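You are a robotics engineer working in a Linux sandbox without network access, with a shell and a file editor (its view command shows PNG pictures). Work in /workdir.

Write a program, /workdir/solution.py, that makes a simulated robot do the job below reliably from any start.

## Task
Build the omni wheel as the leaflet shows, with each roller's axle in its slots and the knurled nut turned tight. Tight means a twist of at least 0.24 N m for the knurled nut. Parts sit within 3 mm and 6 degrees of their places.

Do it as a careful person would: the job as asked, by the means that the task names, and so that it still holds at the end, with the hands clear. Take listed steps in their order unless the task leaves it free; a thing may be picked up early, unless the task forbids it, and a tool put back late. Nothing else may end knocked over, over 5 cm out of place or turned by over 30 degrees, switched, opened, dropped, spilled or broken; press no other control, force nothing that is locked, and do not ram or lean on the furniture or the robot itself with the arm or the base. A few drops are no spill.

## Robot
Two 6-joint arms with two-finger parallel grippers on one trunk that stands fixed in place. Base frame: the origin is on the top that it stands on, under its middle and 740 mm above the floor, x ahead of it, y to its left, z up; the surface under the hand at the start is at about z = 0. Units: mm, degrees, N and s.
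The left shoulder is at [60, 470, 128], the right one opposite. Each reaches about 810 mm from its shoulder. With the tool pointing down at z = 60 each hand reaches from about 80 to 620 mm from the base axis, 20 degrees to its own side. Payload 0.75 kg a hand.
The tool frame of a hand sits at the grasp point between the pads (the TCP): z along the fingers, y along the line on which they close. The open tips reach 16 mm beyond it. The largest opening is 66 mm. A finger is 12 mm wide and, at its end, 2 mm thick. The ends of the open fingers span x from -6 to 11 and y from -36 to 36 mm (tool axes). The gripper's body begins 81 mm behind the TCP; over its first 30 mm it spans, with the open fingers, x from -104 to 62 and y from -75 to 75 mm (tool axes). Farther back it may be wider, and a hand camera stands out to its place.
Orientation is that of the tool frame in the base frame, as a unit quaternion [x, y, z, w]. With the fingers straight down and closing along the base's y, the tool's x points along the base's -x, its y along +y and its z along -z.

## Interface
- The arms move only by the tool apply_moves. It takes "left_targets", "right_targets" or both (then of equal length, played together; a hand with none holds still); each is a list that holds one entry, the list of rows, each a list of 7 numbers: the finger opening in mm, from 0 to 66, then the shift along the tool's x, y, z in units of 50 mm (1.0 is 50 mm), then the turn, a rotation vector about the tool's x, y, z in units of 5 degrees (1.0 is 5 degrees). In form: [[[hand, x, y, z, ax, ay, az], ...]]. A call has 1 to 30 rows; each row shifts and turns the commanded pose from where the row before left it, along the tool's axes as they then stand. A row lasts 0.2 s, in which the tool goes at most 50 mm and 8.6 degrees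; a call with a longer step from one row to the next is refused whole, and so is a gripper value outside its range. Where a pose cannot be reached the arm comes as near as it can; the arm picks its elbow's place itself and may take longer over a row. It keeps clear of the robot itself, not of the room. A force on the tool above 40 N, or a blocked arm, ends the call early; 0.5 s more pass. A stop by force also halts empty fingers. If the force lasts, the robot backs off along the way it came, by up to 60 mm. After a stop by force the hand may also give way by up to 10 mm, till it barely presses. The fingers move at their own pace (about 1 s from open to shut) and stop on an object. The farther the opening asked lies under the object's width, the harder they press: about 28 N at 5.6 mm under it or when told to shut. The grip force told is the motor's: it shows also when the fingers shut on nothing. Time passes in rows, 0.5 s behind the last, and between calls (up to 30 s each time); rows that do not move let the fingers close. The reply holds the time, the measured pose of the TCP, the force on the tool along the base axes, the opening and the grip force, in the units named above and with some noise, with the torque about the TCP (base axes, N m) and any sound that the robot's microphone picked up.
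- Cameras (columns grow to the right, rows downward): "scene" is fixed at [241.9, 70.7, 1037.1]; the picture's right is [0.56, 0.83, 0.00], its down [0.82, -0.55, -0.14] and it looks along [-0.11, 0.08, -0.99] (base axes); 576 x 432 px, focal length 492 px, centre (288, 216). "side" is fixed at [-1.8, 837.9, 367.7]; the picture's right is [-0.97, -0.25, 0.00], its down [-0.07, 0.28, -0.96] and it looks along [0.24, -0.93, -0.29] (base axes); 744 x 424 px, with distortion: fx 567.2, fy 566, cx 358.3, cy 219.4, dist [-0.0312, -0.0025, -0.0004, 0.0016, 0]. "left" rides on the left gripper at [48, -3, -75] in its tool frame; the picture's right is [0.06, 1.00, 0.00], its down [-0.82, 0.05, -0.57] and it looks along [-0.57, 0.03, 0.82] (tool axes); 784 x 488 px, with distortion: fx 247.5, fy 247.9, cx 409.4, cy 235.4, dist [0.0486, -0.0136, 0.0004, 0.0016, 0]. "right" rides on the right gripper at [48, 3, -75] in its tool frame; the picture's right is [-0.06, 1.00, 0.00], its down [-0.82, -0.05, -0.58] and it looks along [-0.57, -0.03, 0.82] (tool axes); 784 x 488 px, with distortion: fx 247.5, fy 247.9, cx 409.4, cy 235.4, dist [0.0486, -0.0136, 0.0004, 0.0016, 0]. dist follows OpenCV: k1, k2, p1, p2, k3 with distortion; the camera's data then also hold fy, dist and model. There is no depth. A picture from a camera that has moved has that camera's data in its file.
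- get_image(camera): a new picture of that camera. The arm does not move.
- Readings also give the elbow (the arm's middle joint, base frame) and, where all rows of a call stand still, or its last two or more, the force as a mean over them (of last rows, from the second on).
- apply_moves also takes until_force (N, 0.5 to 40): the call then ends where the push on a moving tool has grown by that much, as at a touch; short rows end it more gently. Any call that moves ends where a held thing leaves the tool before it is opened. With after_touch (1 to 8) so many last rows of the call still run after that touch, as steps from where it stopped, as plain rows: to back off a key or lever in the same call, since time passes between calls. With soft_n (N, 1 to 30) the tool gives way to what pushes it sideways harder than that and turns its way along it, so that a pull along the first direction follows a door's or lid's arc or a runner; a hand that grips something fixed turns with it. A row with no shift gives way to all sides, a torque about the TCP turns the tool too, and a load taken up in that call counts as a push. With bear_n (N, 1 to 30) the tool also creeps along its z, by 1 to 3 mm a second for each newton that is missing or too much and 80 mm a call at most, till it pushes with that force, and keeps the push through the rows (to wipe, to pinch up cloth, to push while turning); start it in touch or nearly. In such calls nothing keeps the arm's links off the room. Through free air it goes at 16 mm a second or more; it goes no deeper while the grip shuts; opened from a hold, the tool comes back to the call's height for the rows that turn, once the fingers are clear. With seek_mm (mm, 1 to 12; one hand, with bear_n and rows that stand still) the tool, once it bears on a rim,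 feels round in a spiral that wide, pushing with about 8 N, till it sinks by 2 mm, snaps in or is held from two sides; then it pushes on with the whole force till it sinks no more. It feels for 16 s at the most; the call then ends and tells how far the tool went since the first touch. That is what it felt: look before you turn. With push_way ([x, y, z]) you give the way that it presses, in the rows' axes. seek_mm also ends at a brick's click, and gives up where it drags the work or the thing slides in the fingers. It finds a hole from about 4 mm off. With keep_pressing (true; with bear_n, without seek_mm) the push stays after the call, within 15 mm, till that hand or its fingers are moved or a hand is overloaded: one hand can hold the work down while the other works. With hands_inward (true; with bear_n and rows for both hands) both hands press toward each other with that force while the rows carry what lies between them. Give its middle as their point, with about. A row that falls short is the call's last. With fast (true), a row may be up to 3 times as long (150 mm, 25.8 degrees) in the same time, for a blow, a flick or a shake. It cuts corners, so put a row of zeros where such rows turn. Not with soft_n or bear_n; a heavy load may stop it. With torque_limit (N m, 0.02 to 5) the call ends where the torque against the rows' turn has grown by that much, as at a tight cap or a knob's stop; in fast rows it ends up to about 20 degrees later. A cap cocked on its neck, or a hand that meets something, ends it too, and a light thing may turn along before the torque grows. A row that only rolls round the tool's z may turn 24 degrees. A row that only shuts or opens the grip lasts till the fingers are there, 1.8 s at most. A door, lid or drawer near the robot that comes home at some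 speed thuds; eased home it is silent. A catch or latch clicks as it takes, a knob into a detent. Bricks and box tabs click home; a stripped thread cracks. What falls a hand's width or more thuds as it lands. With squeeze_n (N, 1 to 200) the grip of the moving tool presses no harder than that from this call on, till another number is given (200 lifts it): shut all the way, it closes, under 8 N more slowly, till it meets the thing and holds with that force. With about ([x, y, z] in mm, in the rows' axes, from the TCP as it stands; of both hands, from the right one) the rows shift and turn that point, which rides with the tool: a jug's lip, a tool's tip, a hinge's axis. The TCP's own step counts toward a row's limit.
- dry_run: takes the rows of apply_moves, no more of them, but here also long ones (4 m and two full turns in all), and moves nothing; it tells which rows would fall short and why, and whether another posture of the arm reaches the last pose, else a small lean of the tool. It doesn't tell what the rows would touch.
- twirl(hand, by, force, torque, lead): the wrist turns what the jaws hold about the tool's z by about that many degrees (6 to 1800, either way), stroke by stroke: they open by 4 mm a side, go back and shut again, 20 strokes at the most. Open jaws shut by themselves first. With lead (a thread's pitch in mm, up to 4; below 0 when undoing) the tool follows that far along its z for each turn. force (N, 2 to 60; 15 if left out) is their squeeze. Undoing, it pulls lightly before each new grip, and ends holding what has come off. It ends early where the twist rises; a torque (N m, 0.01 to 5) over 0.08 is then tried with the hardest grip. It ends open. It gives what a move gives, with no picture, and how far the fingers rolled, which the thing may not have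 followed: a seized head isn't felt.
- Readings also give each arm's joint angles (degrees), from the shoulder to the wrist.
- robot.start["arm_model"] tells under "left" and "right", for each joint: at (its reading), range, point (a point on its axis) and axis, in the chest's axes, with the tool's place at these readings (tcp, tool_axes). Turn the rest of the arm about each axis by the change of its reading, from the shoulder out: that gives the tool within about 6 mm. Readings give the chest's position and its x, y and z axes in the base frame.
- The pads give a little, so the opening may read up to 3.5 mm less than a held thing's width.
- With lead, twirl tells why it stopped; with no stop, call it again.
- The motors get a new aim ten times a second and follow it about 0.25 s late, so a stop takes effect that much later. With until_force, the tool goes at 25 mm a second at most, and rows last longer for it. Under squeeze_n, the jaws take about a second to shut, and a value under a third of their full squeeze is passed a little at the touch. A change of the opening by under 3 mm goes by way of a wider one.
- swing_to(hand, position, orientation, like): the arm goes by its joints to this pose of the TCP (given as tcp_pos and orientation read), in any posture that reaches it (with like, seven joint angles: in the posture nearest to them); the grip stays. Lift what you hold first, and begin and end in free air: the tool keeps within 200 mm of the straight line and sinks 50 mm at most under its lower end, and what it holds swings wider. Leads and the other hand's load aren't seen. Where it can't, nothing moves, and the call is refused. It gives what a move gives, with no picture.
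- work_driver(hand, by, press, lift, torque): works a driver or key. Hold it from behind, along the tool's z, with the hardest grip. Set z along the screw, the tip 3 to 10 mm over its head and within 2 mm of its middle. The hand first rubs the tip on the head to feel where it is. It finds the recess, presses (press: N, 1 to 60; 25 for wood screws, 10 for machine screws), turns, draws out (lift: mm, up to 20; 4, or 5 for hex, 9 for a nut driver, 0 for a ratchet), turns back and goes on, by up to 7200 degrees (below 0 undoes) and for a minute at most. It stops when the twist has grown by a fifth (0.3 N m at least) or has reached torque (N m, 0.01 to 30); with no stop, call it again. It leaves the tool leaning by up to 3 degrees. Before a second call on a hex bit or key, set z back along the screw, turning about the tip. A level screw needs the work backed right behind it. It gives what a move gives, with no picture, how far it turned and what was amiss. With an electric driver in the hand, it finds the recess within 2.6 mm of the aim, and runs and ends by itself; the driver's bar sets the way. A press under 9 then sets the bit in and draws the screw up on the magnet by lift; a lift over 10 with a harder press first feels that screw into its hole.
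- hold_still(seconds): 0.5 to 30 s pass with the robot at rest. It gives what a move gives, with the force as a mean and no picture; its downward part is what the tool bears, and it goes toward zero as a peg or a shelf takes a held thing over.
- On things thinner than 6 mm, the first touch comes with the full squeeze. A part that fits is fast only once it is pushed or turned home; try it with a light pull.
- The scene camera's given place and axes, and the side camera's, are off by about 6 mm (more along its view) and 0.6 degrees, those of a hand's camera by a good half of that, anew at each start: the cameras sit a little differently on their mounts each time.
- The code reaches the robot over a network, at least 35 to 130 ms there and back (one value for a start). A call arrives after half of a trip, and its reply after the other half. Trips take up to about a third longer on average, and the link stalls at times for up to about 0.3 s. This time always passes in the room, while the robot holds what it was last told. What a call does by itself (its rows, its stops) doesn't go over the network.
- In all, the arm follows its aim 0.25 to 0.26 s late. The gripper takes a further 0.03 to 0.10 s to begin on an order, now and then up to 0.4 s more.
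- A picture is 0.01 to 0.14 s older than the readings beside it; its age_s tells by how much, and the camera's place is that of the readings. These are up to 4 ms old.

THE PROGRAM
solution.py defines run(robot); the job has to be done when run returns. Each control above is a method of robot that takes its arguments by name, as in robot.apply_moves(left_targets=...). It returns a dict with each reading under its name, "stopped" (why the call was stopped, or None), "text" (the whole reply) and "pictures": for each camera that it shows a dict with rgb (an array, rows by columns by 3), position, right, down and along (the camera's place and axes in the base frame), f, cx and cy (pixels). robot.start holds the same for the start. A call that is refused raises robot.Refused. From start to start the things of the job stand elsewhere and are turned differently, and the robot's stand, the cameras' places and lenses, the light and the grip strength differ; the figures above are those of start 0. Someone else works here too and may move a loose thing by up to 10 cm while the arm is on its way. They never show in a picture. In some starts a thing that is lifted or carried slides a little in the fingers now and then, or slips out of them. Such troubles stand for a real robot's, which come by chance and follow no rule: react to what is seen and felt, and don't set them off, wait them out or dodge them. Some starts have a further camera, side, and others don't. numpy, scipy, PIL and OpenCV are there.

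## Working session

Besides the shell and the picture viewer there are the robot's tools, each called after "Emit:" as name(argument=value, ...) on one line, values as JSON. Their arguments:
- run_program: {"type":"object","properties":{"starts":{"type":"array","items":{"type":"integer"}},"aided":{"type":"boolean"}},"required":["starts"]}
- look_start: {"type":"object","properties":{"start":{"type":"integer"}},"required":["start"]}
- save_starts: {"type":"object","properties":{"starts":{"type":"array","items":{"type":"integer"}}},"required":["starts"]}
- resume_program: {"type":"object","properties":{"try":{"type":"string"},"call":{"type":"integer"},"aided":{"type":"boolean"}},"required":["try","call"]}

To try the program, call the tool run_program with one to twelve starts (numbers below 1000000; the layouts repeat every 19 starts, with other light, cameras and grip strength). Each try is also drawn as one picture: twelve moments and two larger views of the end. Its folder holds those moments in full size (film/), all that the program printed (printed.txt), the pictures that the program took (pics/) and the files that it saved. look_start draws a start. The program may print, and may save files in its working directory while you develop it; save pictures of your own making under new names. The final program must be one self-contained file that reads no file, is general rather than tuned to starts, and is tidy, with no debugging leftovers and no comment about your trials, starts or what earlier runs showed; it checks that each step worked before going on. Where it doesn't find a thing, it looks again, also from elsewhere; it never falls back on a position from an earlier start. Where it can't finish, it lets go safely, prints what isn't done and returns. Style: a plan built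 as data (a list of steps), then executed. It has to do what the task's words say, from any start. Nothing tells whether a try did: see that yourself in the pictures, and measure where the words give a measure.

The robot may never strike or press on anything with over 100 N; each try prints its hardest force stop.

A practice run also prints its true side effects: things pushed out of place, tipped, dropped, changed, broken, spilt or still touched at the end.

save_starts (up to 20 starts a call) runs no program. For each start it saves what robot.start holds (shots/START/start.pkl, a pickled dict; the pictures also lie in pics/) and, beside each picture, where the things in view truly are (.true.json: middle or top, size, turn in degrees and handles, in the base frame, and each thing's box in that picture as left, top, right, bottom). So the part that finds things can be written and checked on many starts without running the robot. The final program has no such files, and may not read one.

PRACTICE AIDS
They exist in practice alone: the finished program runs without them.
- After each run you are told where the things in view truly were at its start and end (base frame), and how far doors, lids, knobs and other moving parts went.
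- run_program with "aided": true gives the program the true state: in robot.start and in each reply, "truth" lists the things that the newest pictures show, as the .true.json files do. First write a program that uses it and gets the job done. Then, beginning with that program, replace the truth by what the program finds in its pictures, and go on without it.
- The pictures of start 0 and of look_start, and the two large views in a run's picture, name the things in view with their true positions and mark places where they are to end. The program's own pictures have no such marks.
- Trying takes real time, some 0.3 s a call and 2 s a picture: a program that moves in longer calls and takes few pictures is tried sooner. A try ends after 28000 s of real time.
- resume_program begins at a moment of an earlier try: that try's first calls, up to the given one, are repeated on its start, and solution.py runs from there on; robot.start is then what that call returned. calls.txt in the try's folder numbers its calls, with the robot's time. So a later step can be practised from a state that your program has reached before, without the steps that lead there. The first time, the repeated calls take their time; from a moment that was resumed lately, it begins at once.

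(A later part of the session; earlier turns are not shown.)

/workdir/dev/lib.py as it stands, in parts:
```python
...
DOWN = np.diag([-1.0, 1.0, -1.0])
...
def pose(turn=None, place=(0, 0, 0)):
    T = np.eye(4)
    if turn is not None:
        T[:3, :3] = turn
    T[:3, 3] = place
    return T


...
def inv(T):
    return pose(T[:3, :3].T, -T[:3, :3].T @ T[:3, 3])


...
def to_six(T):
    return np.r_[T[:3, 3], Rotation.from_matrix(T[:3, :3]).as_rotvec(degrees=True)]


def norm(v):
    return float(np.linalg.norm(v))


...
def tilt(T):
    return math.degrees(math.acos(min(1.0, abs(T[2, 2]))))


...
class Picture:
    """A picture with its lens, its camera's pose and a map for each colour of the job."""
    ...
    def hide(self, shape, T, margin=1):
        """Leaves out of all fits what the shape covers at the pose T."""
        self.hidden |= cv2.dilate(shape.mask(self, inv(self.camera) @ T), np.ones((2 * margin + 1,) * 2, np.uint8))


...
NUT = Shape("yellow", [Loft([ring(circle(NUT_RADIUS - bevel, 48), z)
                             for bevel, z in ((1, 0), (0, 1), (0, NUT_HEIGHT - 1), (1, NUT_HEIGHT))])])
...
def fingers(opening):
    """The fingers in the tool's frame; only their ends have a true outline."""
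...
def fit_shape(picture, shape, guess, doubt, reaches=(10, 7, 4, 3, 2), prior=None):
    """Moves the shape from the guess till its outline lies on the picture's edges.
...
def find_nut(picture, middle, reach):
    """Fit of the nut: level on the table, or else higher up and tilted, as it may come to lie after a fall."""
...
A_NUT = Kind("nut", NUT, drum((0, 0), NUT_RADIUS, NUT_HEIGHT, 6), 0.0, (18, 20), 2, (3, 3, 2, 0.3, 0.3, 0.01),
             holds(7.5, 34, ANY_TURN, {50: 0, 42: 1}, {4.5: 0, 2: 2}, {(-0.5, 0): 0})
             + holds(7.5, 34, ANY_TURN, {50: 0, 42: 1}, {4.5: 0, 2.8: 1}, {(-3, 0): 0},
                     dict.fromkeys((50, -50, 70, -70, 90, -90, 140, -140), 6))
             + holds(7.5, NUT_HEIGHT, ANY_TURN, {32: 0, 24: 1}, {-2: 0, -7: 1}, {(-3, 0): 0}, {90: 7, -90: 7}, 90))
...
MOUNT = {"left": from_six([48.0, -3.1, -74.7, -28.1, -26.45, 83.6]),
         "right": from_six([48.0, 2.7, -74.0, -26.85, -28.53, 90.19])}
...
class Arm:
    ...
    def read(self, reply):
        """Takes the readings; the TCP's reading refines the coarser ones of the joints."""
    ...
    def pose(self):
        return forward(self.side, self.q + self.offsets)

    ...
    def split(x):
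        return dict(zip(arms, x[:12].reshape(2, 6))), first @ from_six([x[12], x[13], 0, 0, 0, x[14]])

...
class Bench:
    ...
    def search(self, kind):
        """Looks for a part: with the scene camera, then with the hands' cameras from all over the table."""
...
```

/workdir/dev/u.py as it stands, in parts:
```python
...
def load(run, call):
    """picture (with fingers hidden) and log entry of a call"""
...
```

View /tmp/a.png

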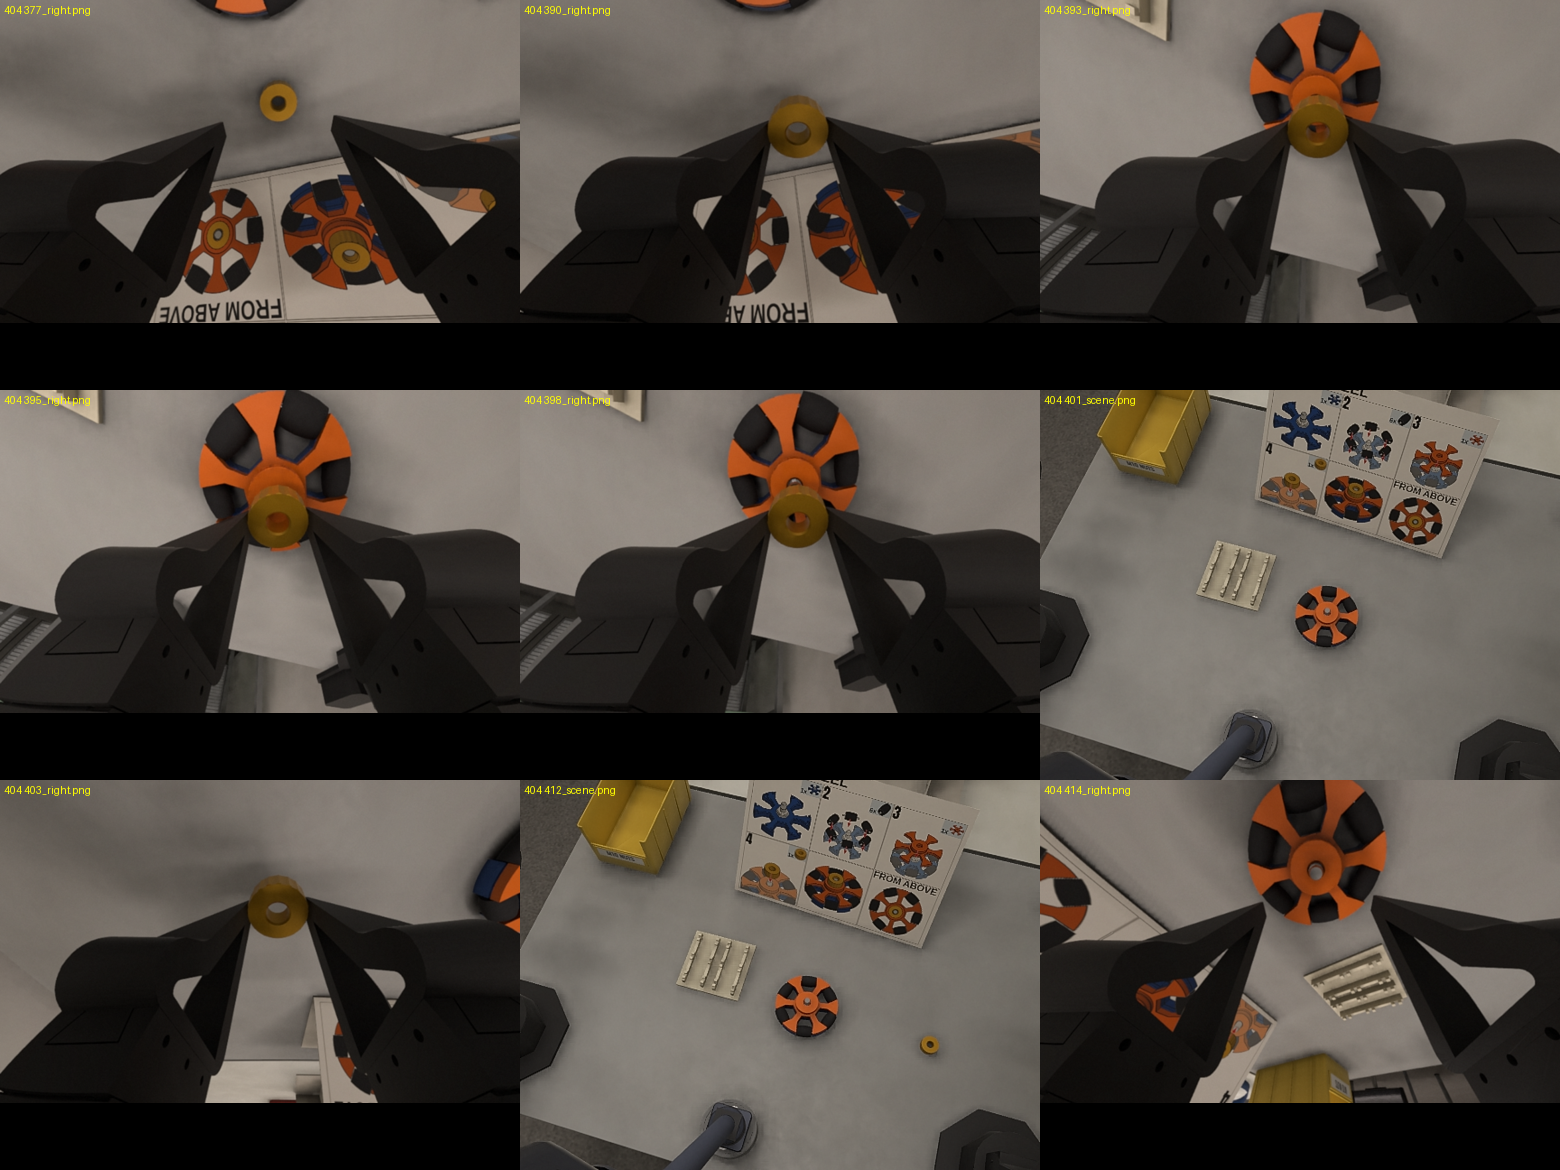

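```bash
cd /workdir; cat > dev/sheet.py <<'E'
from PIL import Image, ImageDraw
import glob,os
def sheet(items,out,cols=3,w=520):
    ims=[]
    for d,n in items:
        f=glob.glob('/workdir/runs/%s/pics/%03d_*.png'%(d,n))[0]
        m=Image.open(f).convert('RGB'); m=m.resize((w,int(m.size[1]*w/m.size[0]))); ImageDraw.Draw(m).text((4,4),'%s %s'%(d,os.path.basename(f)),fill='yellow'); ims.append(m)
    h=max(m.size[1] for m in ims)
    o=Image.new('RGB',(w*cols,h*((len(ims)+cols-1)//cols)))
    for i,m in enumerate(ims): o.paste(m,(i%cols*w,i//cols*h))
    o.save(out)
E
python3 - <<'E'
import sys; sys.path.insert(0,'/workdir/dev')
from sheet import sheet
sheet([('041_start408',n) for n in (54,402,404)]+[('041_start411',n) for n in (382,397,403)]+[('041_start410',n) for n in (54,209,225)],'/tmp/a.png')
E
sed -n '/^[0-9]* /p' runs/041_start411/calls.txt | awk '$1>=325 && $1<=350' | tr '\n' ';'; cat src/b_vision.py
```

```text
325 499.7 s apply_moves;326 500.7 s apply_moves;327 502.1 s apply_moves;328 503.1 s apply_moves;329 504.7 s apply_moves;330 505.9 s apply_moves;331 507.1 s apply_moves;332 507.9 s apply_moves;333 509.7 s apply_moves;334 512.1 s apply_moves;335 513.9 s apply_moves;336 514.0 s get_image;337 517.8 s apply_moves;338 517.9 s get_image;339 520.0 s apply_moves;340 522.0 s apply_moves;341 523.6 s apply_moves;342 524.8 s apply_moves;343 526.0 s apply_moves;344 527.4 s apply_moves;345 528.8 s apply_moves;346 530.2 s apply_moves;347 531.4 s apply_moves;348 532.5 s apply_moves;349 534.9 s apply_moves;350 536.7 s apply_moves;# ---------------------------------------------------------------------------- pictures

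def sample(image, uv):
    uv = np.asarray(uv, np.float32)
    return cv2.remap(image, uv[..., 0], uv[..., 1], cv2.INTER_LINEAR, borderMode=cv2.BORDER_REPLICATE)


def disc(size):
    return cv2.getStructuringElement(cv2.MORPH_ELLIPSE, (size, size))


class Picture:
    """A picture with its lens, its camera's pose and a map for each colour of the job."""

    def __init__(self, data, camera=None):
        self.image = data["rgb"].astype(np.float32)
        self.size = np.array(self.image.shape[1::-1])
        self.focal = np.array([data["f"], data.get("fy", data["f"])])
        self.centre = np.array([data["cx"], data["cy"]])
        self.lens = np.array(data.get("dist", np.zeros(5)), float)
        if camera is None:
            axes = np.array([data["right"], data["down"], data["along"]]).T
            camera = pose(Rotation.from_matrix(axes).as_matrix(), data["position"])
        self.camera = camera
        self.hidden = np.zeros(self.image.shape[:2], np.uint8)
        smooth = cv2.GaussianBlur(self.image, (0, 0), 0.7)
        pixels = smooth[::4, ::4].reshape(-1, 3)
        level = pixels.mean(1)
        grey = (level > 0.55 * np.percentile(level, 90)) & (np.ptp(pixels, axis=1) < 0.65 * level)
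        balanced = smooth / np.median(pixels[grey] if grey.any() else pixels + 1, 0)
        red, green, blue = np.log(balanced + 0.05).transpose(2, 0, 1)
        light = balanced.max(2).astype(np.float32)
        colour = ramp(np.abs(blue - red), 0.2, 0.5)
        warm, yellow = ramp(red - blue, 0.25, 0.75), ramp((green - blue) / np.maximum(red - blue, 0.1), 0.62, 0.7)
        dark = ramp(light, 0.68, 0.48)
        self.maps = {"blue": ramp(blue - red, 0.08, 0.38), "orange": warm * (1 - yellow), "yellow": warm * yellow,
                     "black": dark * (1 - colour), "light": light,
                     "cream": ramp((red + green) / 2 - blue, 0.03, 0.09) * (1 - warm) * (1 - dark)}
        self.blackness = (-2.0 * np.log(light + 0.05) - colour).astype(np.float32)

    def pixel(self, points):
        """Pixels of points given in the camera's frame."""
        depth = np.maximum(points[..., 2], 1.0)
        x, y = points[..., 0] / depth, points[..., 1] / depth
        r2 = x * x + y * y
        k1, k2, p1, p2, k3 = self.lens
        r = np.minimum(r2, 4.0)
        gain = 1 + r * (k1 + r * (k2 + r * k3))
        return np.stack([x * gain + 2 * p1 * x * y + p2 * (r2 + 2 * x * x),
                         y * gain + 2 * p2 * x * y + p1 * (r2 + 2 * y * y)], -1) * self.focal + self.centre

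    def project(self, points):
        """Pixels of points in the room, and whether each lies in the picture."""
        local = carry(inv(self.camera), points)
        uv = self.pixel(local)
        return uv, (uv >= 0).all(-1) & (uv <= self.size - 1).all(-1) & (local[..., 2] > 5)

    def at(self, points, *names):
        """Whether a grid of points in the room is in free view, and these maps' values there."""
        uv, seen = self.project(points)
        seen &= sample(self.hidden, uv) == 0
        return [seen] + [sample(self.maps[name], uv) * seen for name in names]

    def hide(self, shape, T, margin=1):
        """Leaves out of all fits what the shape covers at the pose T."""
        self.hidden |= cv2.dilate(shape.mask(self, inv(self.camera) @ T), np.ones((2 * margin + 1,) * 2, np.uint8))


# ---------------------------------------------------------------------------- shapes

class Loft:
    """A solid spanned by rings of equally many corners, each running counter-clockwise."""

    def __init__(self, rings):
        self.corners = V = np.asarray(rings, float)
        W = np.roll(V, -1, 1)
        self.normals = np.cross(W[1:] - V[:-1], V[1:] - W[:-1])
        self.middles = (V[1:] + V[:-1] + W[1:] + W[:-1]) / 4
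        self.caps = [-np.cross(V[0], W[0]).sum(0), np.cross(V[-1], W[-1]).sum(0)]

    def moved(self, T):
        return Loft(carry(T, self.corners))

    def facing(self, eye):
        return np.einsum("ijk,ijk->ij", self.normals, eye - self.middles) > 0

    def rim(self, eye):
        """Both ends of the edges that part faces turned to the eye from faces turned away."""
        V, front = self.corners, self.facing(eye)
        count = V.shape[1]
        caps = [np.full(count, normal @ (eye - V[i, 0]) > 0) for normal, i in zip(self.caps, (0, -1))]
        bands = np.vstack([caps[0], front, caps[1]])
        i, j = np.nonzero(bands[1:] != bands[:-1])
        k, m = np.nonzero(front != np.roll(front, 1, 1))
        a, b = np.vstack([V[i, j], V[k + 1, m]]), np.vstack([V[i, (j + 1) % count], V[k, m]])
        keep = np.r_[bands[1:][i, j], front[k, m]][:, None]
        return np.where(keep, a, b), np.where(keep, b, a)

    def paint(self, picture, T, mask):
        local = carry(T, self.corners)
        if local[..., 2].min() < 3:
            return
        uv = np.round(np.clip(picture.pixel(local), -3000, 3000) * 16).astype(np.int32)
        nxt = np.roll(uv, -1, 1)
        for quad in np.stack([uv[:-1], nxt[:-1], nxt[1:], uv[1:]], 2)[self.facing(inv(T)[:3, 3])]:
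            cv2.fillConvexPoly(mask, quad, 1, cv2.LINE_8, 4)
        for cap in (uv[0], uv[-1]):
            cv2.fillPoly(mask, [cap], 1, cv2.LINE_8, 4)


def ring(xy, z):
    return np.c_[xy, np.full(len(xy), z)]


def prism(xy, low, high):
    return Loft([ring(xy, low), ring(xy, high)])


def circle(radius, count=36, start=0.0):
    angles = np.radians(start + np.arange(count) * 360.0 / count)
    return radius * np.c_[np.cos(angles), np.sin(angles)]


def oblong(x, y):
    return np.array([[-x, -y], [x, -y], [x, y], [-x, y]], float)


def star(half_gap):
    """Outline of a hub from one side of the gap that opens along +x."""
    half = np.array(half_gap, float)
    start = math.asin(half[-1, 1] / HUB_RADIUS)
    angles = np.linspace(start, math.pi / 3 - start, 6)
    sector = np.vstack([half[::-1] * [1, -1], half, HUB_RADIUS * np.c_[np.cos(angles), np.sin(angles)]])
    return np.vstack([sector @ rz(60 * k)[:2, :2].T for k in range(6)])


class Shape:
    """The solids whose outline is fitted, further ones that only hide it, and its colour."""

    def __init__(self, colour, solids, others=()):
        self.colour, self.solids, self.others = colour, list(solids), list(others)
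        self.middle = self.solids[0].corners.mean((0, 1))

    def lowest(self, T):
        return carry(T, self.solids[0].corners)[..., 2].min()

    def mask(self, picture, T):
        """Pixels covered by the shape at the pose T in the camera's frame."""
        mask = np.zeros(picture.size[::-1], np.uint8)
        for solid in self.solids + self.others:
            solid.paint(picture, T, mask)
        return mask


HUB_RADIUS, BOSS_RADIUS, NUT_RADIUS, NUT_HEIGHT, ROLLER_RADIUS, SLOT_RADIUS = 61.0, 22.0, 17.0, 15.0, 11.5, 52.0
# Heights in the built wheel: the axles, the undersides of the upper hub and of the nut, the bolt's end.
AXLE_HEIGHT, UPPER_SEAT, NUT_SEAT, BOLT_TOP = 12.0, 16.0, 36.0, 46.0
GAP = [(25.0, 8.52), (38.5, 15.83)]
SLOT = [(49.6, 15.83), (49.6, 22.7), (54.4, 22.7), (54.4, 15.83)]
ALONG_X = pose(np.array([[0.0, 0, 1], [1, 0, 0], [0, 1, 0]]))

LOWER_HUB = Shape("blue", [prism(star(GAP), 0, 10), prism(star(GAP + SLOT), 10, 14.6)],
                  [prism(circle(14, 6, 30), 14, 23), prism(circle(6.3, 16), 23, BOLT_TOP)])
UPPER_HUB = Shape("orange", [prism(star(GAP), 0, 8.0), prism(circle(BOSS_RADIUS, 48), 8.0, 18.8)])
NUT = Shape("yellow", [Loft([ring(circle(NUT_RADIUS - bevel, 48), z)
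                             for bevel, z in ((1, 0), (0, 1), (0, NUT_HEIGHT - 1), (1, NUT_HEIGHT))])])
ROLLER = Shape("black", [Loft([ring(circle(ROLLER_RADIUS - 1.8 * t * t, 40), 15 * t)
                               for t in np.linspace(-1, 1, 7)]).moved(ALONG_X)],
               [prism(circle(2.4, 12), -22, 22).moved(ALONG_X)])
PLATE, PLATE_TOP = oblong(64, 66), 5.0
HOLDER = Shape("cream", [prism(PLATE, 0, PLATE_TOP)], [prism(oblong(52, 54), PLATE_TOP, 21)])
SHEET = pose(np.array([[0.0, 0, -1], [-1, 0, 0], [0, 1, 0]]) @ rx(-28))
LEAFLET = Shape("cream", [prism(oblong(27, 26) + [u, v], -2, 0).moved(SHEET)
                          for u in np.linspace(-187, 187, 8) for v in np.linspace(22, 276, 6)])
TIP = 16.0


def slot(k):
    """Where the k-th roller belongs, in the lower hub's frame."""
    return pose(rz(60 * k)) @ pose(rz(90), (SLOT_RADIUS, 0, AXLE_HEIGHT))


def with_rollers(shape, slots, z=0.0):
    """The shape, whose underside lies z above the lower hub's, as hidden by the rollers in these slots."""
    body = Loft([ring(circle(radius, 12), x) for x, radius in ((-16, 10.6), (0, 12.5), (16, 10.6))])
    seats = [shift(z=-z) @ slot(k) @ ALONG_X for k in slots]
    return Shape(shape.colour, shape.solids, shape.others + [body.moved(T) for T in seats])


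WHEEL = with_rollers(UPPER_HUB, range(6), UPPER_SEAT)


def fingers(opening):
    """The fingers in the tool's frame; only their ends have a true outline."""
    tip = TIP, [(-1.93, 0), (8, 0), (8, 1.67), (-1.93, 1.67)]
    middle = -20, [(-14.7, 3.46), (12, 3.46), (15.22, 17.24), (-6.7, 17.24)]
    root = -52, [(-28, 4), (17, 4), (22, 34), (-28, 34)]
    carriage = [(-36, 14), (21.5, 14), (21.5, 44), (-36, 44)]

    def lofts(*sections):
        return [Loft([ring((np.array(xy) + [0, opening / 2])[::side] * [1, side], z) for z, xy in sections])
                for side in (1, -1)]

    return Shape("black", lofts(middle, tip), lofts(root, middle) + lofts((-68, carriage), (-36, carriage)))


# ---------------------------------------------------------------------------- fitting shapes to pictures

def outline(picture, T, shape, spacing=2.5):
    """Points of the shape's visible outline, with their pixels and outward directions."""
    a, b = (np.vstack(part) for part in zip(*(solid.rim(inv(T)[:3, 3]) for solid in shape.solids)))
    length = np.linalg.norm(picture.pixel(carry(T, a)) - picture.pixel(carry(T, b)), axis=1)
    ends = np.cumsum(np.minimum(length, 150.0))
    marks = np.arange(spacing / 2, ends[-1], spacing)
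    edge = np.searchsorted(ends, marks)
    points = b[edge] + (a - b)[edge] * ((ends[edge] - marks) / np.minimum(length[edge], 150.0))[:, None]
    uv = picture.pixel(carry(T, points))
    along = picture.pixel(carry(T, points + 0.01 * (b - a)[edge])) - uv
    out = along[:, ::-1] * [-1, 1] / (np.linalg.norm(along, axis=1, keepdims=True) + 1e-12)

    def covered(mask, distance):
        at = np.clip(np.round(uv + distance * out).astype(int), 0, picture.size - 1)
        return mask[at[:, 1], at[:, 0]] > 0

    own = shape.mask(picture, T)
    keep = (uv > 4).all(1) & (uv < picture.size - 5).all(1) & ~covered(own, 1.8) & ~covered(own, 3.5)
    keep &= ~(covered(picture.hidden, -2.5) | covered(picture.hidden, 0) | covered(picture.hidden, 2.5))
    return points[keep], uv[keep], out[keep]


def find_edges(picture, colour, uv, out, reach):
    """How far along each direction the colour ends, and whether it was seen to end."""
    steps = np.arange(-reach - 3, reach + 3.01, 0.5)
    grid = uv[:, None] + steps[None, :, None] * out[:, None]
    across = (out[:, ::-1] * [-1, 1])[:, None]
    rgb = sum(sample(picture.image, grid + k * across) for k in (-1, 0, 1)) / 3
    slope = np.pad(np.linalg.norm(rgb[:, 2:] - rgb[:, :-2], axis=2), ((0, 0), (1, 1)))
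    inside = sample(picture.maps[colour], grid)
    level = sample(picture.blackness, grid) if colour == "black" else inside
    drop = np.pad(np.minimum(level[:, :-8] - level[:, 8:], 1) * (inside[:, :-8] > 0.45), ((0, 0), (4, 4)))
    peak = (slope >= np.roll(slope, 1, 1)) & (slope > np.roll(slope, -1, 1)) & (drop > 0.4)
    score = peak * drop * np.sqrt(np.minimum(slope, 25)) * np.exp(-0.5 * (steps / (0.8 * reach)) ** 2)
    rows, best = np.arange(len(uv)), score.argmax(1).clip(1, len(steps) - 2)
    before, top, after = (slope[rows, best + k] for k in (-1, 0, 1))
    return steps[best] + 0.25 * (before - after) / np.minimum(before - 2 * top + after, -1e-6), score[rows, best] > 0


class Fit:
    """A shape's pose in the room, how many outline points agree and what share they are."""

    def __init__(self, T, count=0, share=0.0):
        self.pose, self.count, self.share = T, count, share

    def good(self, count, share):
        return self.count >= count and self.share >= share


def fit_shape(picture, shape, guess, doubt, reaches=(10, 7, 4, 3, 2), prior=None):
    """Moves the shape from the guess till its outline lies on the picture's edges.

    doubt: how far the shape may lie from the prior (else the guess), along and about its own axes.
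    """
    T = inv(picture.camera) @ guess
    anchor = inv(inv(picture.camera) @ (guess if prior is None else prior))
    stiffness = 1 / np.asarray(doubt, float) ** 2
    for reach in reaches:
        points, uv, out = outline(picture, T, shape)
        total = len(points)
        if total < 8:
            return Fit(guess)
        offset, seen = find_edges(picture, shape.colour, uv, out, reach)
        if seen.sum() < 8:
            return Fit(guess)
        points, edges, out = points[seen], (uv + out * offset[:, None])[seen], out[seen]
        noise = max(reach / 5, 0.4)
        for _ in range(4):
            uv = picture.pixel(carry(T, points))
            miss = ((edges - uv) * out).sum(1)
            J = np.stack([((picture.pixel(carry(T @ probe, points)) - uv) * out).sum(1) for probe in PROBES], 1) * 100
            weight = 1 / (noise * (1 + (miss / (1.5 * noise)) ** 2)) ** 2
            H = J.T @ (J * weight[:, None]) + np.diag(stiffness)
            T = T @ from_six(np.linalg.solve(H, J.T @ (weight * miss) - stiffness * to_six(anchor @ T)))
    count = int((np.abs(miss) < 0.9).sum())
    return Fit(picture.camera @ T, count, count / total)


PROBES = [from_six(0.01 * axis) for axis in np.eye(6)]


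def fit_near(picture, shape, guess, doubt, slack):
    """Fits an outline that lies within slack of the guess; from afar, height and tilt are taken as guessed."""
    distance = norm(picture.camera[:3, 3] - guess[:3, 3])
    if distance > 450:
        doubt = np.array(doubt) * [1, 1, 0, 0, 0, 1] + 0.01
    reach = float(np.clip(slack * picture.focal[0] / distance, 3, 14))
    return fit_shape(picture, shape, guess, doubt, np.round(np.geomspace(reach, 2, 2 + int(reach ** 0.5))))


def best_guess(picture, shape, guess, others):
    """Of the poses `others`, all near the guess, the one whose outline best parts the colour from the rest."""
    points, _, out = outline(picture, inv(picture.camera) @ guess, shape, 4.0)
    if not len(points):
        return guess
    uv = picture.project(np.stack([carry(T, points) for T in others]))[0]
    colour = picture.maps[shape.colour]
    return others[int((sample(colour, uv - 2.5 * out) - sample(colour, uv + 2.5 * out)).sum(1).argmax())]
```

View /tmp/a.png

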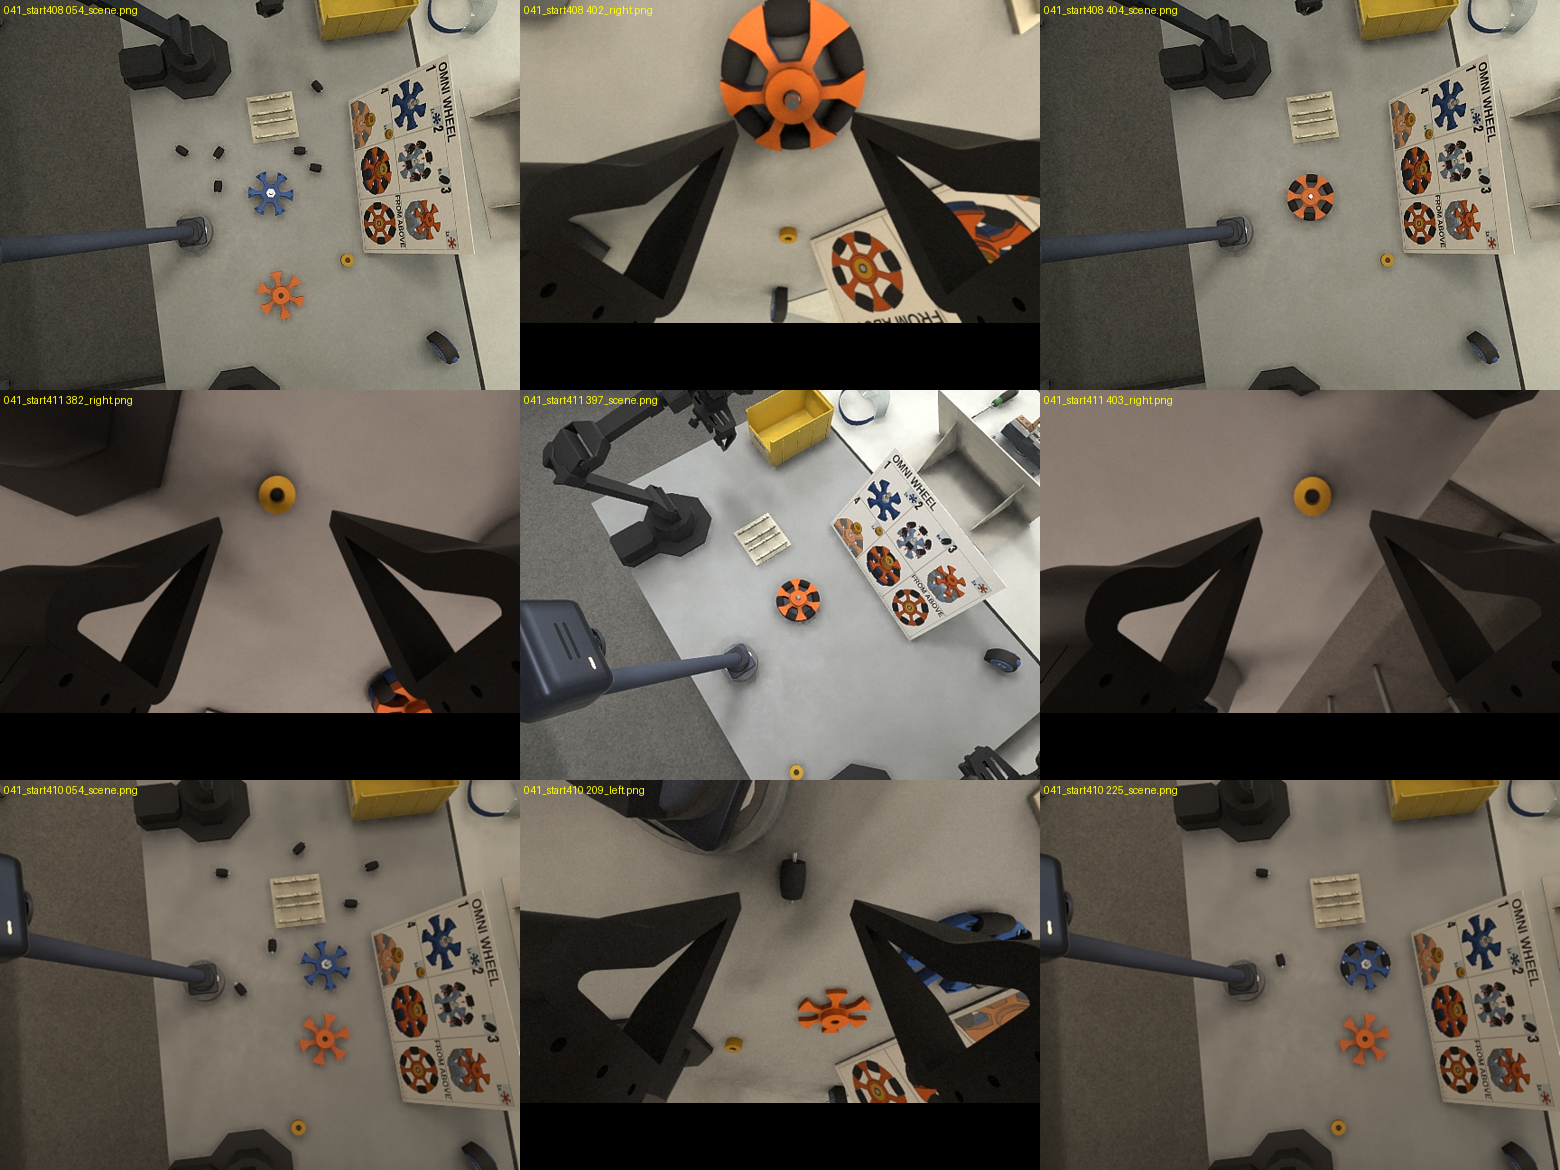

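```bash
cd /workdir; cat dev/u.py; cat src/c_search.py | sed -n 1,178p
```

```text
import sys, pickle, glob, json, time
sys.path.insert(0,'/workdir/dev')
from lib import *
np.set_printoptions(precision=2, suppress=True, linewidth=190)
def draw(pic, items, sc=2, crop=None, gamma=0.8):
    im = (255*(pic.image/255.)**gamma).astype(np.uint8)[..., ::-1].copy()
    im = cv2.resize(im, None, fx=sc, fy=sc, interpolation=cv2.INTER_CUBIC)
    cols=[(0,255,0),(0,0,255),(255,255,0),(255,0,255),(0,255,255)]
    for k,it in enumerate(items):
        shape, T = it[:2]
        p, uv, out = outline(pic, inv(pic.camera)@T, shape)
        for u in uv: cv2.circle(im, tuple(np.round(((u+.5)*sc-.5)).astype(int)), 0 if sc<3 else 1, cols[k%5], -1)
    if crop: im = im[crop[1]*sc:crop[3]*sc, crop[0]*sc:crop[2]*sc]
    return im
def tile(ims, cols):
    h=max(i.shape[0] for i in ims); w=max(i.shape[1] for i in ims)
    ims=[np.pad(i,((0,h-i.shape[0]),(0,w-i.shape[1]),(0,0))) for i in ims]
    while len(ims)%cols: ims.append(ims[0]*0)
    return np.vstack([np.hstack(ims[i:i+cols]) for i in range(0,len(ims),cols)])
def truth(st):
    th={}
    for f in glob.glob(f'/workdir/shots/{st}/pics/*.true.json'):
        for t in json.load(open(f))['things']: th[(t['name'],tuple(t['centre']))]=t
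    return list(th.values())
from PIL import Image
def load(run, call):
    """picture (with fingers hidden) and log entry of a call"""
    d = glob.glob(f'/workdir/runs/{run}')[0]
    L = pickle.load(open(d + '/log.pkl', 'rb'))
    i, e = next((i, e) for i, e in enumerate(L) if e[0] == call)
    F = sorted((f for f in glob.glob(f'{d}/pics/*.png') if '/000_' not in f), key=lambda f: int(f.split('/')[-1].split('_')[0]))
    f = F[i]; assert f.endswith(e[1] + '.png'), (f, len(F), len(L))
    data = json.load(open(f[:-4] + '.json')); data = data.get('camera', data)
    data['rgb'] = np.array(Image.open(f).convert('RGB'))
    if e[1] == 'scene': return Picture(data), e
    p = Picture(data, e[3] @ e[4]); p.hide(fingers(e[5]), e[3])
    return p, e
# ---------------------------------------------------------------------------- finding things

CELL = 2.0
TABLE_MIDDLE, TABLE_REACH = (260.0, 0.0), 460.0
# The leaflet's figures: place on the sheet, half width, half height, colour.
FIGURES = [(-136, 198, 54, 46, "blue"), (138, 207, 42, 36, "orange"), (-136, 42, 58, 30, "orange"),
           (0, 73, 60, 50, "orange"), (138, 66, 52, 52, "orange")]
NUT_TILTS = [(0, 0)] + [(turn, 50) for turn in range(0, 360, 60)] + [(turn, 90) for turn in range(0, 180, 45)]


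def floor_grid(middle, reach, z, cell=CELL):
    span = np.arange(-int(reach / cell), int(reach / cell) + 1) * cell
    x, y = np.meshgrid(middle[0] + span, middle[1] + span)
    return np.stack([x, y, np.full_like(x, z)], -1)


def filled(corners, half, cell=CELL):
    """A polygon as a square mask with its origin in the middle."""
    mask = np.zeros((2 * half + 1,) * 2, np.uint8)
    return cv2.fillPoly(mask, [np.round((corners / cell + half) * 16).astype(np.int32)], 1, cv2.LINE_8, 4)


def match_outline(picture, colour, corners, z, yaws, middle, reach):
    """Level pose and score (1 at best) of the outline that fits the colour best within reach of middle."""
    half = int(np.linalg.norm(corners, axis=1).max() / CELL) + 5
    floor = floor_grid(middle, reach + half * CELL, z)
    seen, top, black = picture.at(floor, colour, "black")
    rest = (1 - top) * (1 - 0.7 * black) * seen
    best = (None, -np.inf)
    for yaw in yaws:
        turned = (corners @ rz(yaw)[:2, :2].T).astype(np.float32)
        inner = filled(turned, half)
        outer = cv2.dilate(filled(cv2.convexHull(turned), half), disc(9)) > cv2.dilate(inner, disc(3))
        score = (cv2.matchTemplate(top - 0.5 * rest, inner.astype(np.float32), cv2.TM_CCORR)
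                 - cv2.matchTemplate(top, outer.astype(np.float32), cv2.TM_CCORR)) / inner.sum()
        _, value, _, (i, j) = cv2.minMaxLoc(score)
        if value > best[1]:
            best = (pose(rz(yaw), floor[j + half, i + half] * [1, 1, 0]), value)
    return best


def find_hub(picture, shape, middle, reach, z=0.0):
    """Fit of a hub whose underside lies about z above the table."""
    top = z + shape.solids[0].corners[-1, 0, 2]
    guess, score = match_outline(picture, shape.colour, star(GAP), top, range(0, 60, 4), middle, reach)
    if score < 0.2:
        return None
    fit = fit_near(picture, shape, shift(z=z) @ guess, (15, 15, 15, 6, 6, 6), 9)
    return fit if fit.good(30, 0.5) or fit.good(140, 0.4) else None


def find_holder(picture, middle, reach):
    """Fit of the roller holder, with its x along the rails."""
    guess, score = match_outline(picture, "cream", oblong(65, 65), PLATE_TOP, range(0, 90, 5), middle, reach)
    if score < 0.3:
        return None
    seen, light = picture.at(carry(guess, floor_grid((0, 0), 48, 12, 1.0)), "light")
    across, along = (np.abs(np.diff(cv2.medianBlur(light, 3), axis=axis))[~np.diff(seen, axis=axis)].sum()
                     for axis in (0, 1))
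    fit = fit_near(picture, HOLDER, guess @ pose(rz(0 if across > along else 90)), (6, 6, 3, 0.5, 0.5, 4), 7)
    return fit if fit.good(30, 0.45) else None


def lumps(mask, floor, least):
    """Middles of the mask's lumps that are at least so wide, widest first."""
    depth = cv2.GaussianBlur(cv2.distanceTransform(mask.astype(np.uint8), cv2.DIST_L2, 5), (0, 0), 1.5) * CELL
    places = []
    while depth.max() > least / 2:
        j, i = np.unravel_index(depth.argmax(), depth.shape)
        places.append(floor[j, i])
        cv2.circle(depth, (int(i), int(j)), int(15 / CELL), 0, -1)
    return places


def wide_patches(mask, width):
    """The parts of a mask that span more than this width."""
    _, labels, stats, _ = cv2.connectedComponentsWithStats(mask.astype(np.uint8))
    return (stats[:, 2:4].max(1) * CELL > width)[labels] & mask


def fit_roller(picture, place):
    """Fit of a roller near a place: level, or else propped up at one end, as it may come to lie after a fall."""
    best = max((fit_near(picture, ROLLER, pose(rz(yaw), place), (8, 8, 4, 0.01, 4, 25), 5)
                for yaw in range(0, 180, 45)), key=lambda fit: fit.count)
    eye, least = picture.camera[:3, 3], max(best.share + 0.12, 0.76)
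    if least >= 0.87 or norm(place - eye) >= 300:
        return best
    for yaw, pitch in itertools.product(range(0, 360, 45), (25, 55)):
        guess = pose(rz(yaw) @ ry(pitch), at_height(eye, place, 20))
        fit = fit_near(picture, ROLLER, guess, (8, 8, 6, 0.01, 20, 25), 5)
        if fit.good(max(best.count, 35), least):
            turn = rz(heading(fit.pose)) @ ry(-math.degrees(math.asin(fit.pose[2, 0])))
            best, least = Fit(pose(turn, fit.pose[:3, 3]), fit.count, fit.share), fit.share
    return best


def find_rollers(picture, middle, reach):
    """Fits of the rollers within reach of middle, best first."""
    floor = floor_grid(middle, reach + 30, 13.0)
    seen, light, black = picture.at(floor, "light", "black")
    light[~seen] = np.median(light[seen]) if seen.any() else 1.0
    dark = (light < 0.6 * cv2.morphologyEx(light, cv2.MORPH_CLOSE, disc(27))) & (black > 0.3)
    dark = cv2.morphologyEx(dark.astype(np.uint8), cv2.MORPH_OPEN, disc(7)) > 0
    fits = [fit_roller(picture, place) for place in lumps(dark & ~wide_patches(dark, 150), floor, 12)]
    kept = []
    for fit in sorted(fits, key=lambda fit: -fit.share):
        if fit.good(6, 0.5) and all(apart(fit.pose, other.pose) > 15 for other in kept):
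            kept.append(fit)
    return kept


def light_round(picture, T):
    """What share of the ground round a roller at the pose T is seen to be light."""
    grid = floor_grid((0, 0), 30, 0)
    x, y = np.abs(grid[..., :2]).transpose(2, 0, 1)
    return (picture.at(carry(T, grid), "light")[1] > 0.65)[((x > 22) | (y > 18)) & (y <= 26)].mean()


def nut_at(middle, turn, lean):
    return pose(rz(turn) @ rx(lean), middle) @ shift(z=-NUT_HEIGHT / 2)


def find_nut(picture, middle, reach):
    """Fit of the nut: level on the table, or else higher up and tilted, as it may come to lie after a fall."""
    floor = floor_grid(middle, reach + 60, NUT_HEIGHT / 2)
    yellow = picture.at(floor, "yellow")[1] > 0.4
    yellow = cv2.morphologyEx((yellow & ~wide_patches(yellow, 95)).astype(np.uint8), cv2.MORPH_CLOSE, disc(9))
    places, eye = lumps(yellow, floor, 13)[:4], picture.camera[:3, 3]
    best = max((fit_near(picture, NUT, nut_at(place, 0, 0), (10, 10, 8, 2, 2, 0.01), 6) for place in places),
               key=lambda fit: fit.share * fit.good(8, 0), default=Fit(None))
    least = max(best.share + 0.1, 0.6)
    for place, z, (turn, lean) in itertools.product(places if least < 0.95 else (), (15, 34, 52), NUT_TILTS):
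        fit = fit_near(picture, NUT, nut_at(at_height(eye, place, z), turn, lean), (10, 10, 10, 25, 25, 0.01), 7)
        if fit.good(10, least):
            x, y, _ = fit.pose[:3, 2] * np.sign(fit.pose[2, 2])
            turn = math.degrees(math.atan2(x, -y))
            best = Fit(nut_at(carry(fit.pose, UP * NUT_HEIGHT / 2), turn, tilt(fit.pose)), fit.count, fit.share)
            least = fit.share
    return best if best.good(8, 0.45) else None


def find_bin(picture):
    """Points along the edge of the table's area that the yellow bin may stand on."""
    reach = TABLE_REACH + 200
    floor = floor_grid(TABLE_MIDDLE, reach, 0.0)
    foot = picture.at(floor, "yellow")[1] > 0.4
    foot = cv2.morphologyEx(wide_patches(foot, 75).astype(np.uint8), cv2.MORPH_CLOSE, disc(25))
    seen, yellow, black = picture.at(floor_grid(TABLE_MIDDLE, reach, 60.0), "yellow", "black")
    area = cv2.morphologyEx(foot & (~seen | (yellow + black > 0.4)), cv2.MORPH_OPEN, disc(7))
    edges = cv2.findContours(area, cv2.RETR_EXTERNAL, cv2.CHAIN_APPROX_NONE)[0]
    return [floor[j, i, :2] for edge in edges for i, j in edge[::9, 0]]


def find_leaflet(picture):
    """Pose of the middle of the leaflet's foot, from the colours of its figures."""
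    marks = []
    for u, v, wide, high, colour in FIGURES:
        marks += [(u + x * wide, v + y * high, colour) for radius in (0.35, 0.85) for x, y in circle(radius, 9)]
        marks += [(u + x * (wide + 10), v + y * (high + 10), "paper") for x, y in circle(1, 12)]
    points = carry(SHEET, [(u, v, 0) for u, v, _ in marks])
    inked = {name: cv2.GaussianBlur(picture.maps[name], (0, 0), 2.0) for name in ("blue", "orange")}
    inked["paper"] = -(inked["blue"] + inked["orange"])
    names = np.array([name for _, _, name in marks])

    def best_around(x, y, yaw, spans, steps):
        best = (-np.inf,)
        places = floor_grid((x, y), spans[0], 0.0, steps[0]).reshape(-1, 1, 3)
        for turn in yaw + np.arange(-spans[1], spans[1] + 0.1, steps[1]):
            uv, seen = picture.project(places + points @ rz(turn).T)
            score = sum((sample(ink, uv[:, names == name]) * seen[:, names == name]).sum(1)
                        for name, ink in inked.items())
            best = max(best, (score.max(), *places[score.argmax(), 0, :2], turn))
        return best

    score, x, y, yaw = best_around(*best_around(450, 0, 0, (250, 24), (10, 6))[1:], (12, 6), (2, 1.5))
    return pose(rz(yaw), (x, y, 0)) if score > 22 else None
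```

```bash
cd /workdir; cat > dev/t_nutsee.py <<'E'
from u import *
import os
def cases():
    for d in sorted(glob.glob('/workdir/runs/0[34][056]_start*')):
        try: L=pickle.load(open(d+'/log.pkl','rb'))
        except Exception: continue
        for e in L:
            if len(e)>7 and e[2]==['start_nut'] and e[7]['load']=='nut' or len(e)>7 and e[2][:1]==['start_nut'] and len(e[2])==1 and e[7]['held'] is not None:
                try: p,e=load(os.path.basename(d),e[0])
                except Exception as x: continue
                yield os.path.basename(d),p,e
if __name__=='__main__':
    out=[]
    for name,p,e in cases():
        g=e[3]@e[7]['held']
        f=fit_shape(p,NUT,g,A_NUT.play,(8,5,3,2),g)
        out.append((round(f.share,2),f.count,name[:3]+'_'+name[9:],e[0]))
    out.sort(); print(len(out)); print(out[:24]); print(np.percentile([o[0] for o in out],[5,25,50,75]))
E
cd dev; python3 t_nutsee.py
python3 - <<'E'
from u import *
d='/workdir/runs/041_start404/pics/'
ims=[]
for n in (390,393,395,398,431,433):
    data=json.load(open(d+'%03d_right.json'%n)); data=data.get('camera',data); data['rgb']=np.array(Image.open(d+'%03d_right.png'%n).convert('RGB'))
    p=Picture(data)
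    c=(slice(120,270),slice(340,500))
    a=p.image[c][...,::-1].astype(np.uint8); y=(np.stack([p.maps['yellow'][c]*0,p.maps['yellow'][c],p.maps['orange'][c]],-1)*255).astype(np.uint8)
    ims.append(cv2.resize(np.vstack([a,y]),None,fx=1.6,fy=1.6))
cv2.imwrite('/tmp/a.png',np.hstack(ims))
E
```

```text
96
[(0.56, 42, '036_89', 528), (0.59, 49, '035_76', 546), (0.6, 49, '035_76', 544), (0.61, 50, '035_76', 480), (0.62, 47, '036_93', 714), (0.62, 48, '036_92', 573), (0.64, 48, '036_93', 716), (0.66, 54, '035_76', 482), (0.67, 53, '036_88', 712), (0.67, 58, '035_78', 417), (0.68, 51, '036_89', 526), (0.71, 56, '036_88', 714), (0.71, 59, '036_91', 763), (0.72, 56, '035_76', 513), (0.73, 56, '035_76', 511), (0.76, 58, '036_99', 722), (0.76, 59, '036_92', 571), (0.78, 62, '036_95', 516), (0.78, 63, '035_77', 379), (0.78, 63, '036_91', 854), (0.78, 67, '040_119', 375), (0.79, 60, '035_87', 377), (0.79, 67, '040_119', 377), (0.8, 60, '035_87', 379)]
[0.62 0.81 0.87 0.91]
```

View /tmp/a.png

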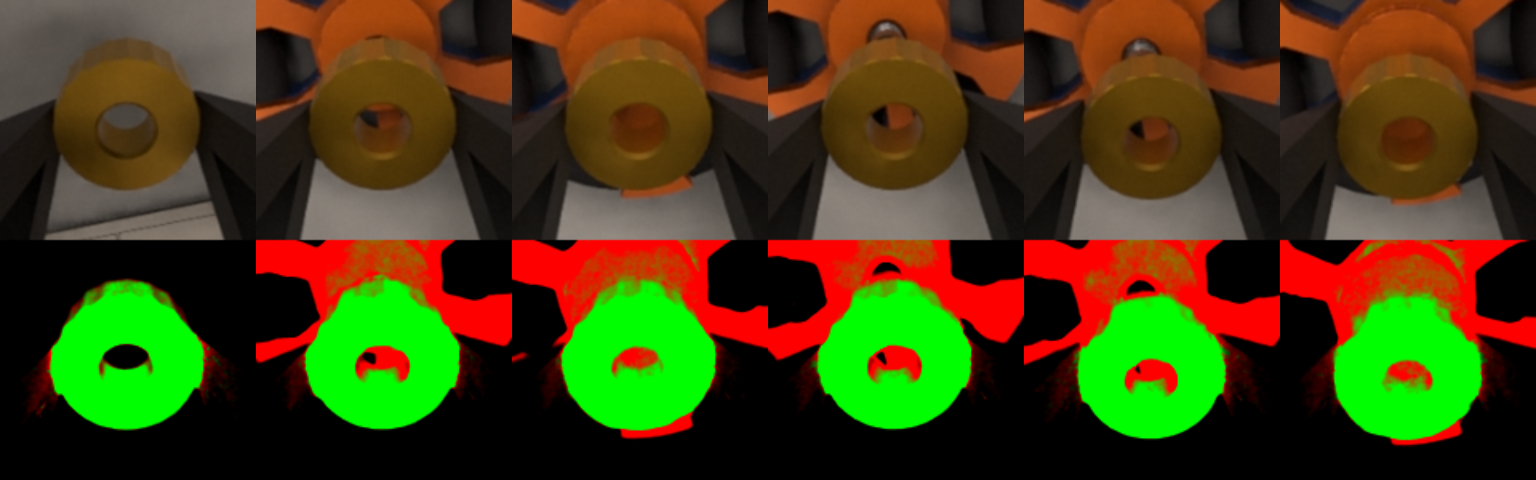

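```bash
cd /workdir/dev; cat > t_fn.py <<'E'
from u import *
import os
# false nut sightings in logged approach/inspect pictures
for d in sorted(glob.glob('/workdir/runs/040_start*')):
    L=pickle.load(open(d+'/log.pkl','rb')); name=os.path.basename(d)
    tr=open(d+'/trace.txt').read().split('\n')
    import re
    nut=None
    for line in tr:
        if ' notice [' in line and 'nut@' in line:
            n=int(line.split()[0]); m=re.search(r'nut@\(([-\d.]+) ([-\d.]+) ([-\d.]+) h([-\d.]+) t([\d.]+)',line)
            v=np.array(m.groups(),float)
            if nut is not None and np.linalg.norm(v[:2]-nut[:2])>30 or v[4]>5: print(name,n,'from',nut,'to',v)
            nut=v
E
python3 t_fn.py
python3 - <<'E'
from u import *
for st,true in ((408,(390,-135)),(406,(224,-337)),(409,(55,-168))):
    F=sorted(glob.glob('/workdir/runs/041_start%d/pics/*.png'%st))
    for f in F:
        n=int(f.split('/')[-1][:3])
        if n<55 or n>405 or 'scene' in f: continue
        data=json.load(open(f[:-4]+'.json')); data=data.get('camera',data); data['rgb']=np.array(Image.open(f).convert('RGB'))
        p=Picture(data)
        tool=p.camera@inv(MOUNT[f.split('_')[-1][:-4]])
        if tool[2,3]<75 or np.hypot(*(tool[:2,3]-true))<200: continue
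        fit=find_nut(p,tool[:2,3],120)
        if fit: print(st,n,tool[:3,3].round(),'nut',fit.pose[:3,3].round(),'tilt %.0f'%tilt(fit.pose),fit.count,round(fit.share,2))
E
```

```text
040_start119 157 from [389.9 -89.4   0.    0.    0. ] to [413.5 334.   58.2  93.   42.7]
040_start119 273 from [413.5 334.   58.2  93.   42.7] to [389.6 -88.4   0.    0.    0. ]
040_start121 132 from [ 223.4 -332.2    0.    -0.     0. ] to [397.7 489.4  56.   91.7  40.9]
040_start121 273 from [397.7 489.4  56.   91.7  40.9] to [ 223.3 -332.1    0.    -0.     0. ]
040_start122 404 from [ 112.7 -346.9    0.    -0.1    0. ] to [ 200.4 -280.3    0.    -0.     0. ]
040_start125 342 from [ 191.2 -369.6    0.     0.     0. ] to [ 239.3 -322.2    0.    -0.     0. ]
040_start126 363 from [  60.2 -263.4    0.     0.     0. ] to [ 100.2 -220.5    0.     0.     0. ]
040_start130 298 from [ 147.3 -275.8    0.     0.     0. ] to [ 121.3 -241.4    0.     0.     0. ]
408 57 [223.  63. 103.] nut [ 385. -131.   -1.] tilt 2 37 1.0
408 86 [222.  53. 104.] nut [ 385. -131.   -2.] tilt 1 38 1.0
408 238 [249.  32.  80.] nut [ 388. -130.    1.] tilt 2 85 1.0
408 246 [387. 345.  89.] nut [459. 463.  29.] tilt 60 32 0.7
408 351 [209.  17.  83.] nut [ 388. -133.   -3.] tilt 1 45 1.0
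408 353 [222.  55. 108.] nut [ 385. -131.   -2.] tilt 1 37 1.0
406 74 [417. 115.  87.] nut [532. 109.  61.] tilt 78 81 0.66
406 172 [308. 367.  93.] nut [397. 477.  60.] tilt 39 62 0.61
406 319 [203. -45.  86.] nut [201. -47.  69.] tilt 4 92 0.79
406 330 [196. -44.  90.] nut [194. -52.   5.] tilt 2 64 0.86
406 341 [196. -44.  89.] nut [201. -49.  75.] tilt 44 85 0.73
409 202 [388. 187.  94.] nut [437. 314.  37.] tilt 40 36 0.64
```

```bash
cd /workdir/dev; python3 - <<'E'
from u import *
d='/workdir/runs/041_start404/pics/'
held=None
for n in (390,393,395,398,403):
    data=json.load(open(d+'%03d_right.json'%n)); data=data.get('camera',data); data['rgb']=np.array(Image.open(d+'%03d_right.png'%n).convert('RGB'))
    p=Picture(data); tool=p.camera@inv(MOUNT['right'])
    p.hide(fingers(32.5),tool)
    if held is None:
        best=max((fit_shape(p,NUT,tool@pose(DOWN,(x,y,19+z)),(6,6,6,.3,.3,.01),(12,8,5,3,2)) for x in(-4,0,4) for y in (-5,0,5) for z in(-4,0,4)),key=lambda f:f.count)
        held=inv(tool)@best.pose
    f=fit_shape(p,NUT,tool@held,A_NUT.play,(8,5,3,2))
    print(n,to_six(inv(tool@held)@f.pose),f.count,round(f.share,2))
from t_nutsee import cases
for name,p,e in cases():
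    g=e[3]@e[7]['held']; f=fit_shape(p,NUT,g,A_NUT.play,(8,5,3,2),g)
    if f.share<0.7: print(name,e[0],to_six(inv(g)@f.pose)[:5],f.count,round(f.share,2))
E
```

```text
390 [ 0.01  0.01 -0.01  0.1  -0.06 -0.  ] 55 0.59
393 [-0.16  0.02  0.22  0.19 -0.08 -0.  ] 65 0.7
395 [-0.11 -0.05  0.23  0.14 -0.05 -0.  ] 54 0.58
398 [-0.21 -0.01  0.25  0.18 -0.09 -0.  ] 69 0.74
403 [ 0.02 -0.01  0.09  0.2  -0.08 -0.  ] 59 0.63
035_start76 480 [-0.23  0.05 -0.24  0.14  0.01] 50 0.61
035_start76 482 [-0.36  1.04 -0.78  0.03 -0.08] 54 0.66
035_start76 544 [ 0.24 -0.2  -0.41 -0.08  0.03] 49 0.6
035_start76 546 [-0.01  0.07  0.09 -0.11  0.02] 49 0.59
035_start78 417 [-0.09  0.08 -0.02  0.06 -0.04] 58 0.67
036_start88 712 [ 0.01  0.02  0.13 -0.17  0.04] 53 0.67
036_start89 526 [ 0.06 -0.08 -0.16 -0.13 -0.02] 51 0.68
036_start89 528 [ 0.01 -0.05 -0.03 -0.15 -0.01] 42 0.56
036_start92 573 [-0.    0.13 -0.04  0.08 -0.01] 48 0.62
036_start93 714 [-0.01 -0.05  0.07  0.16  0.01] 47 0.62
036_start93 716 [-0.04  0.03 -0.01  0.13 -0.02] 48 0.64
```

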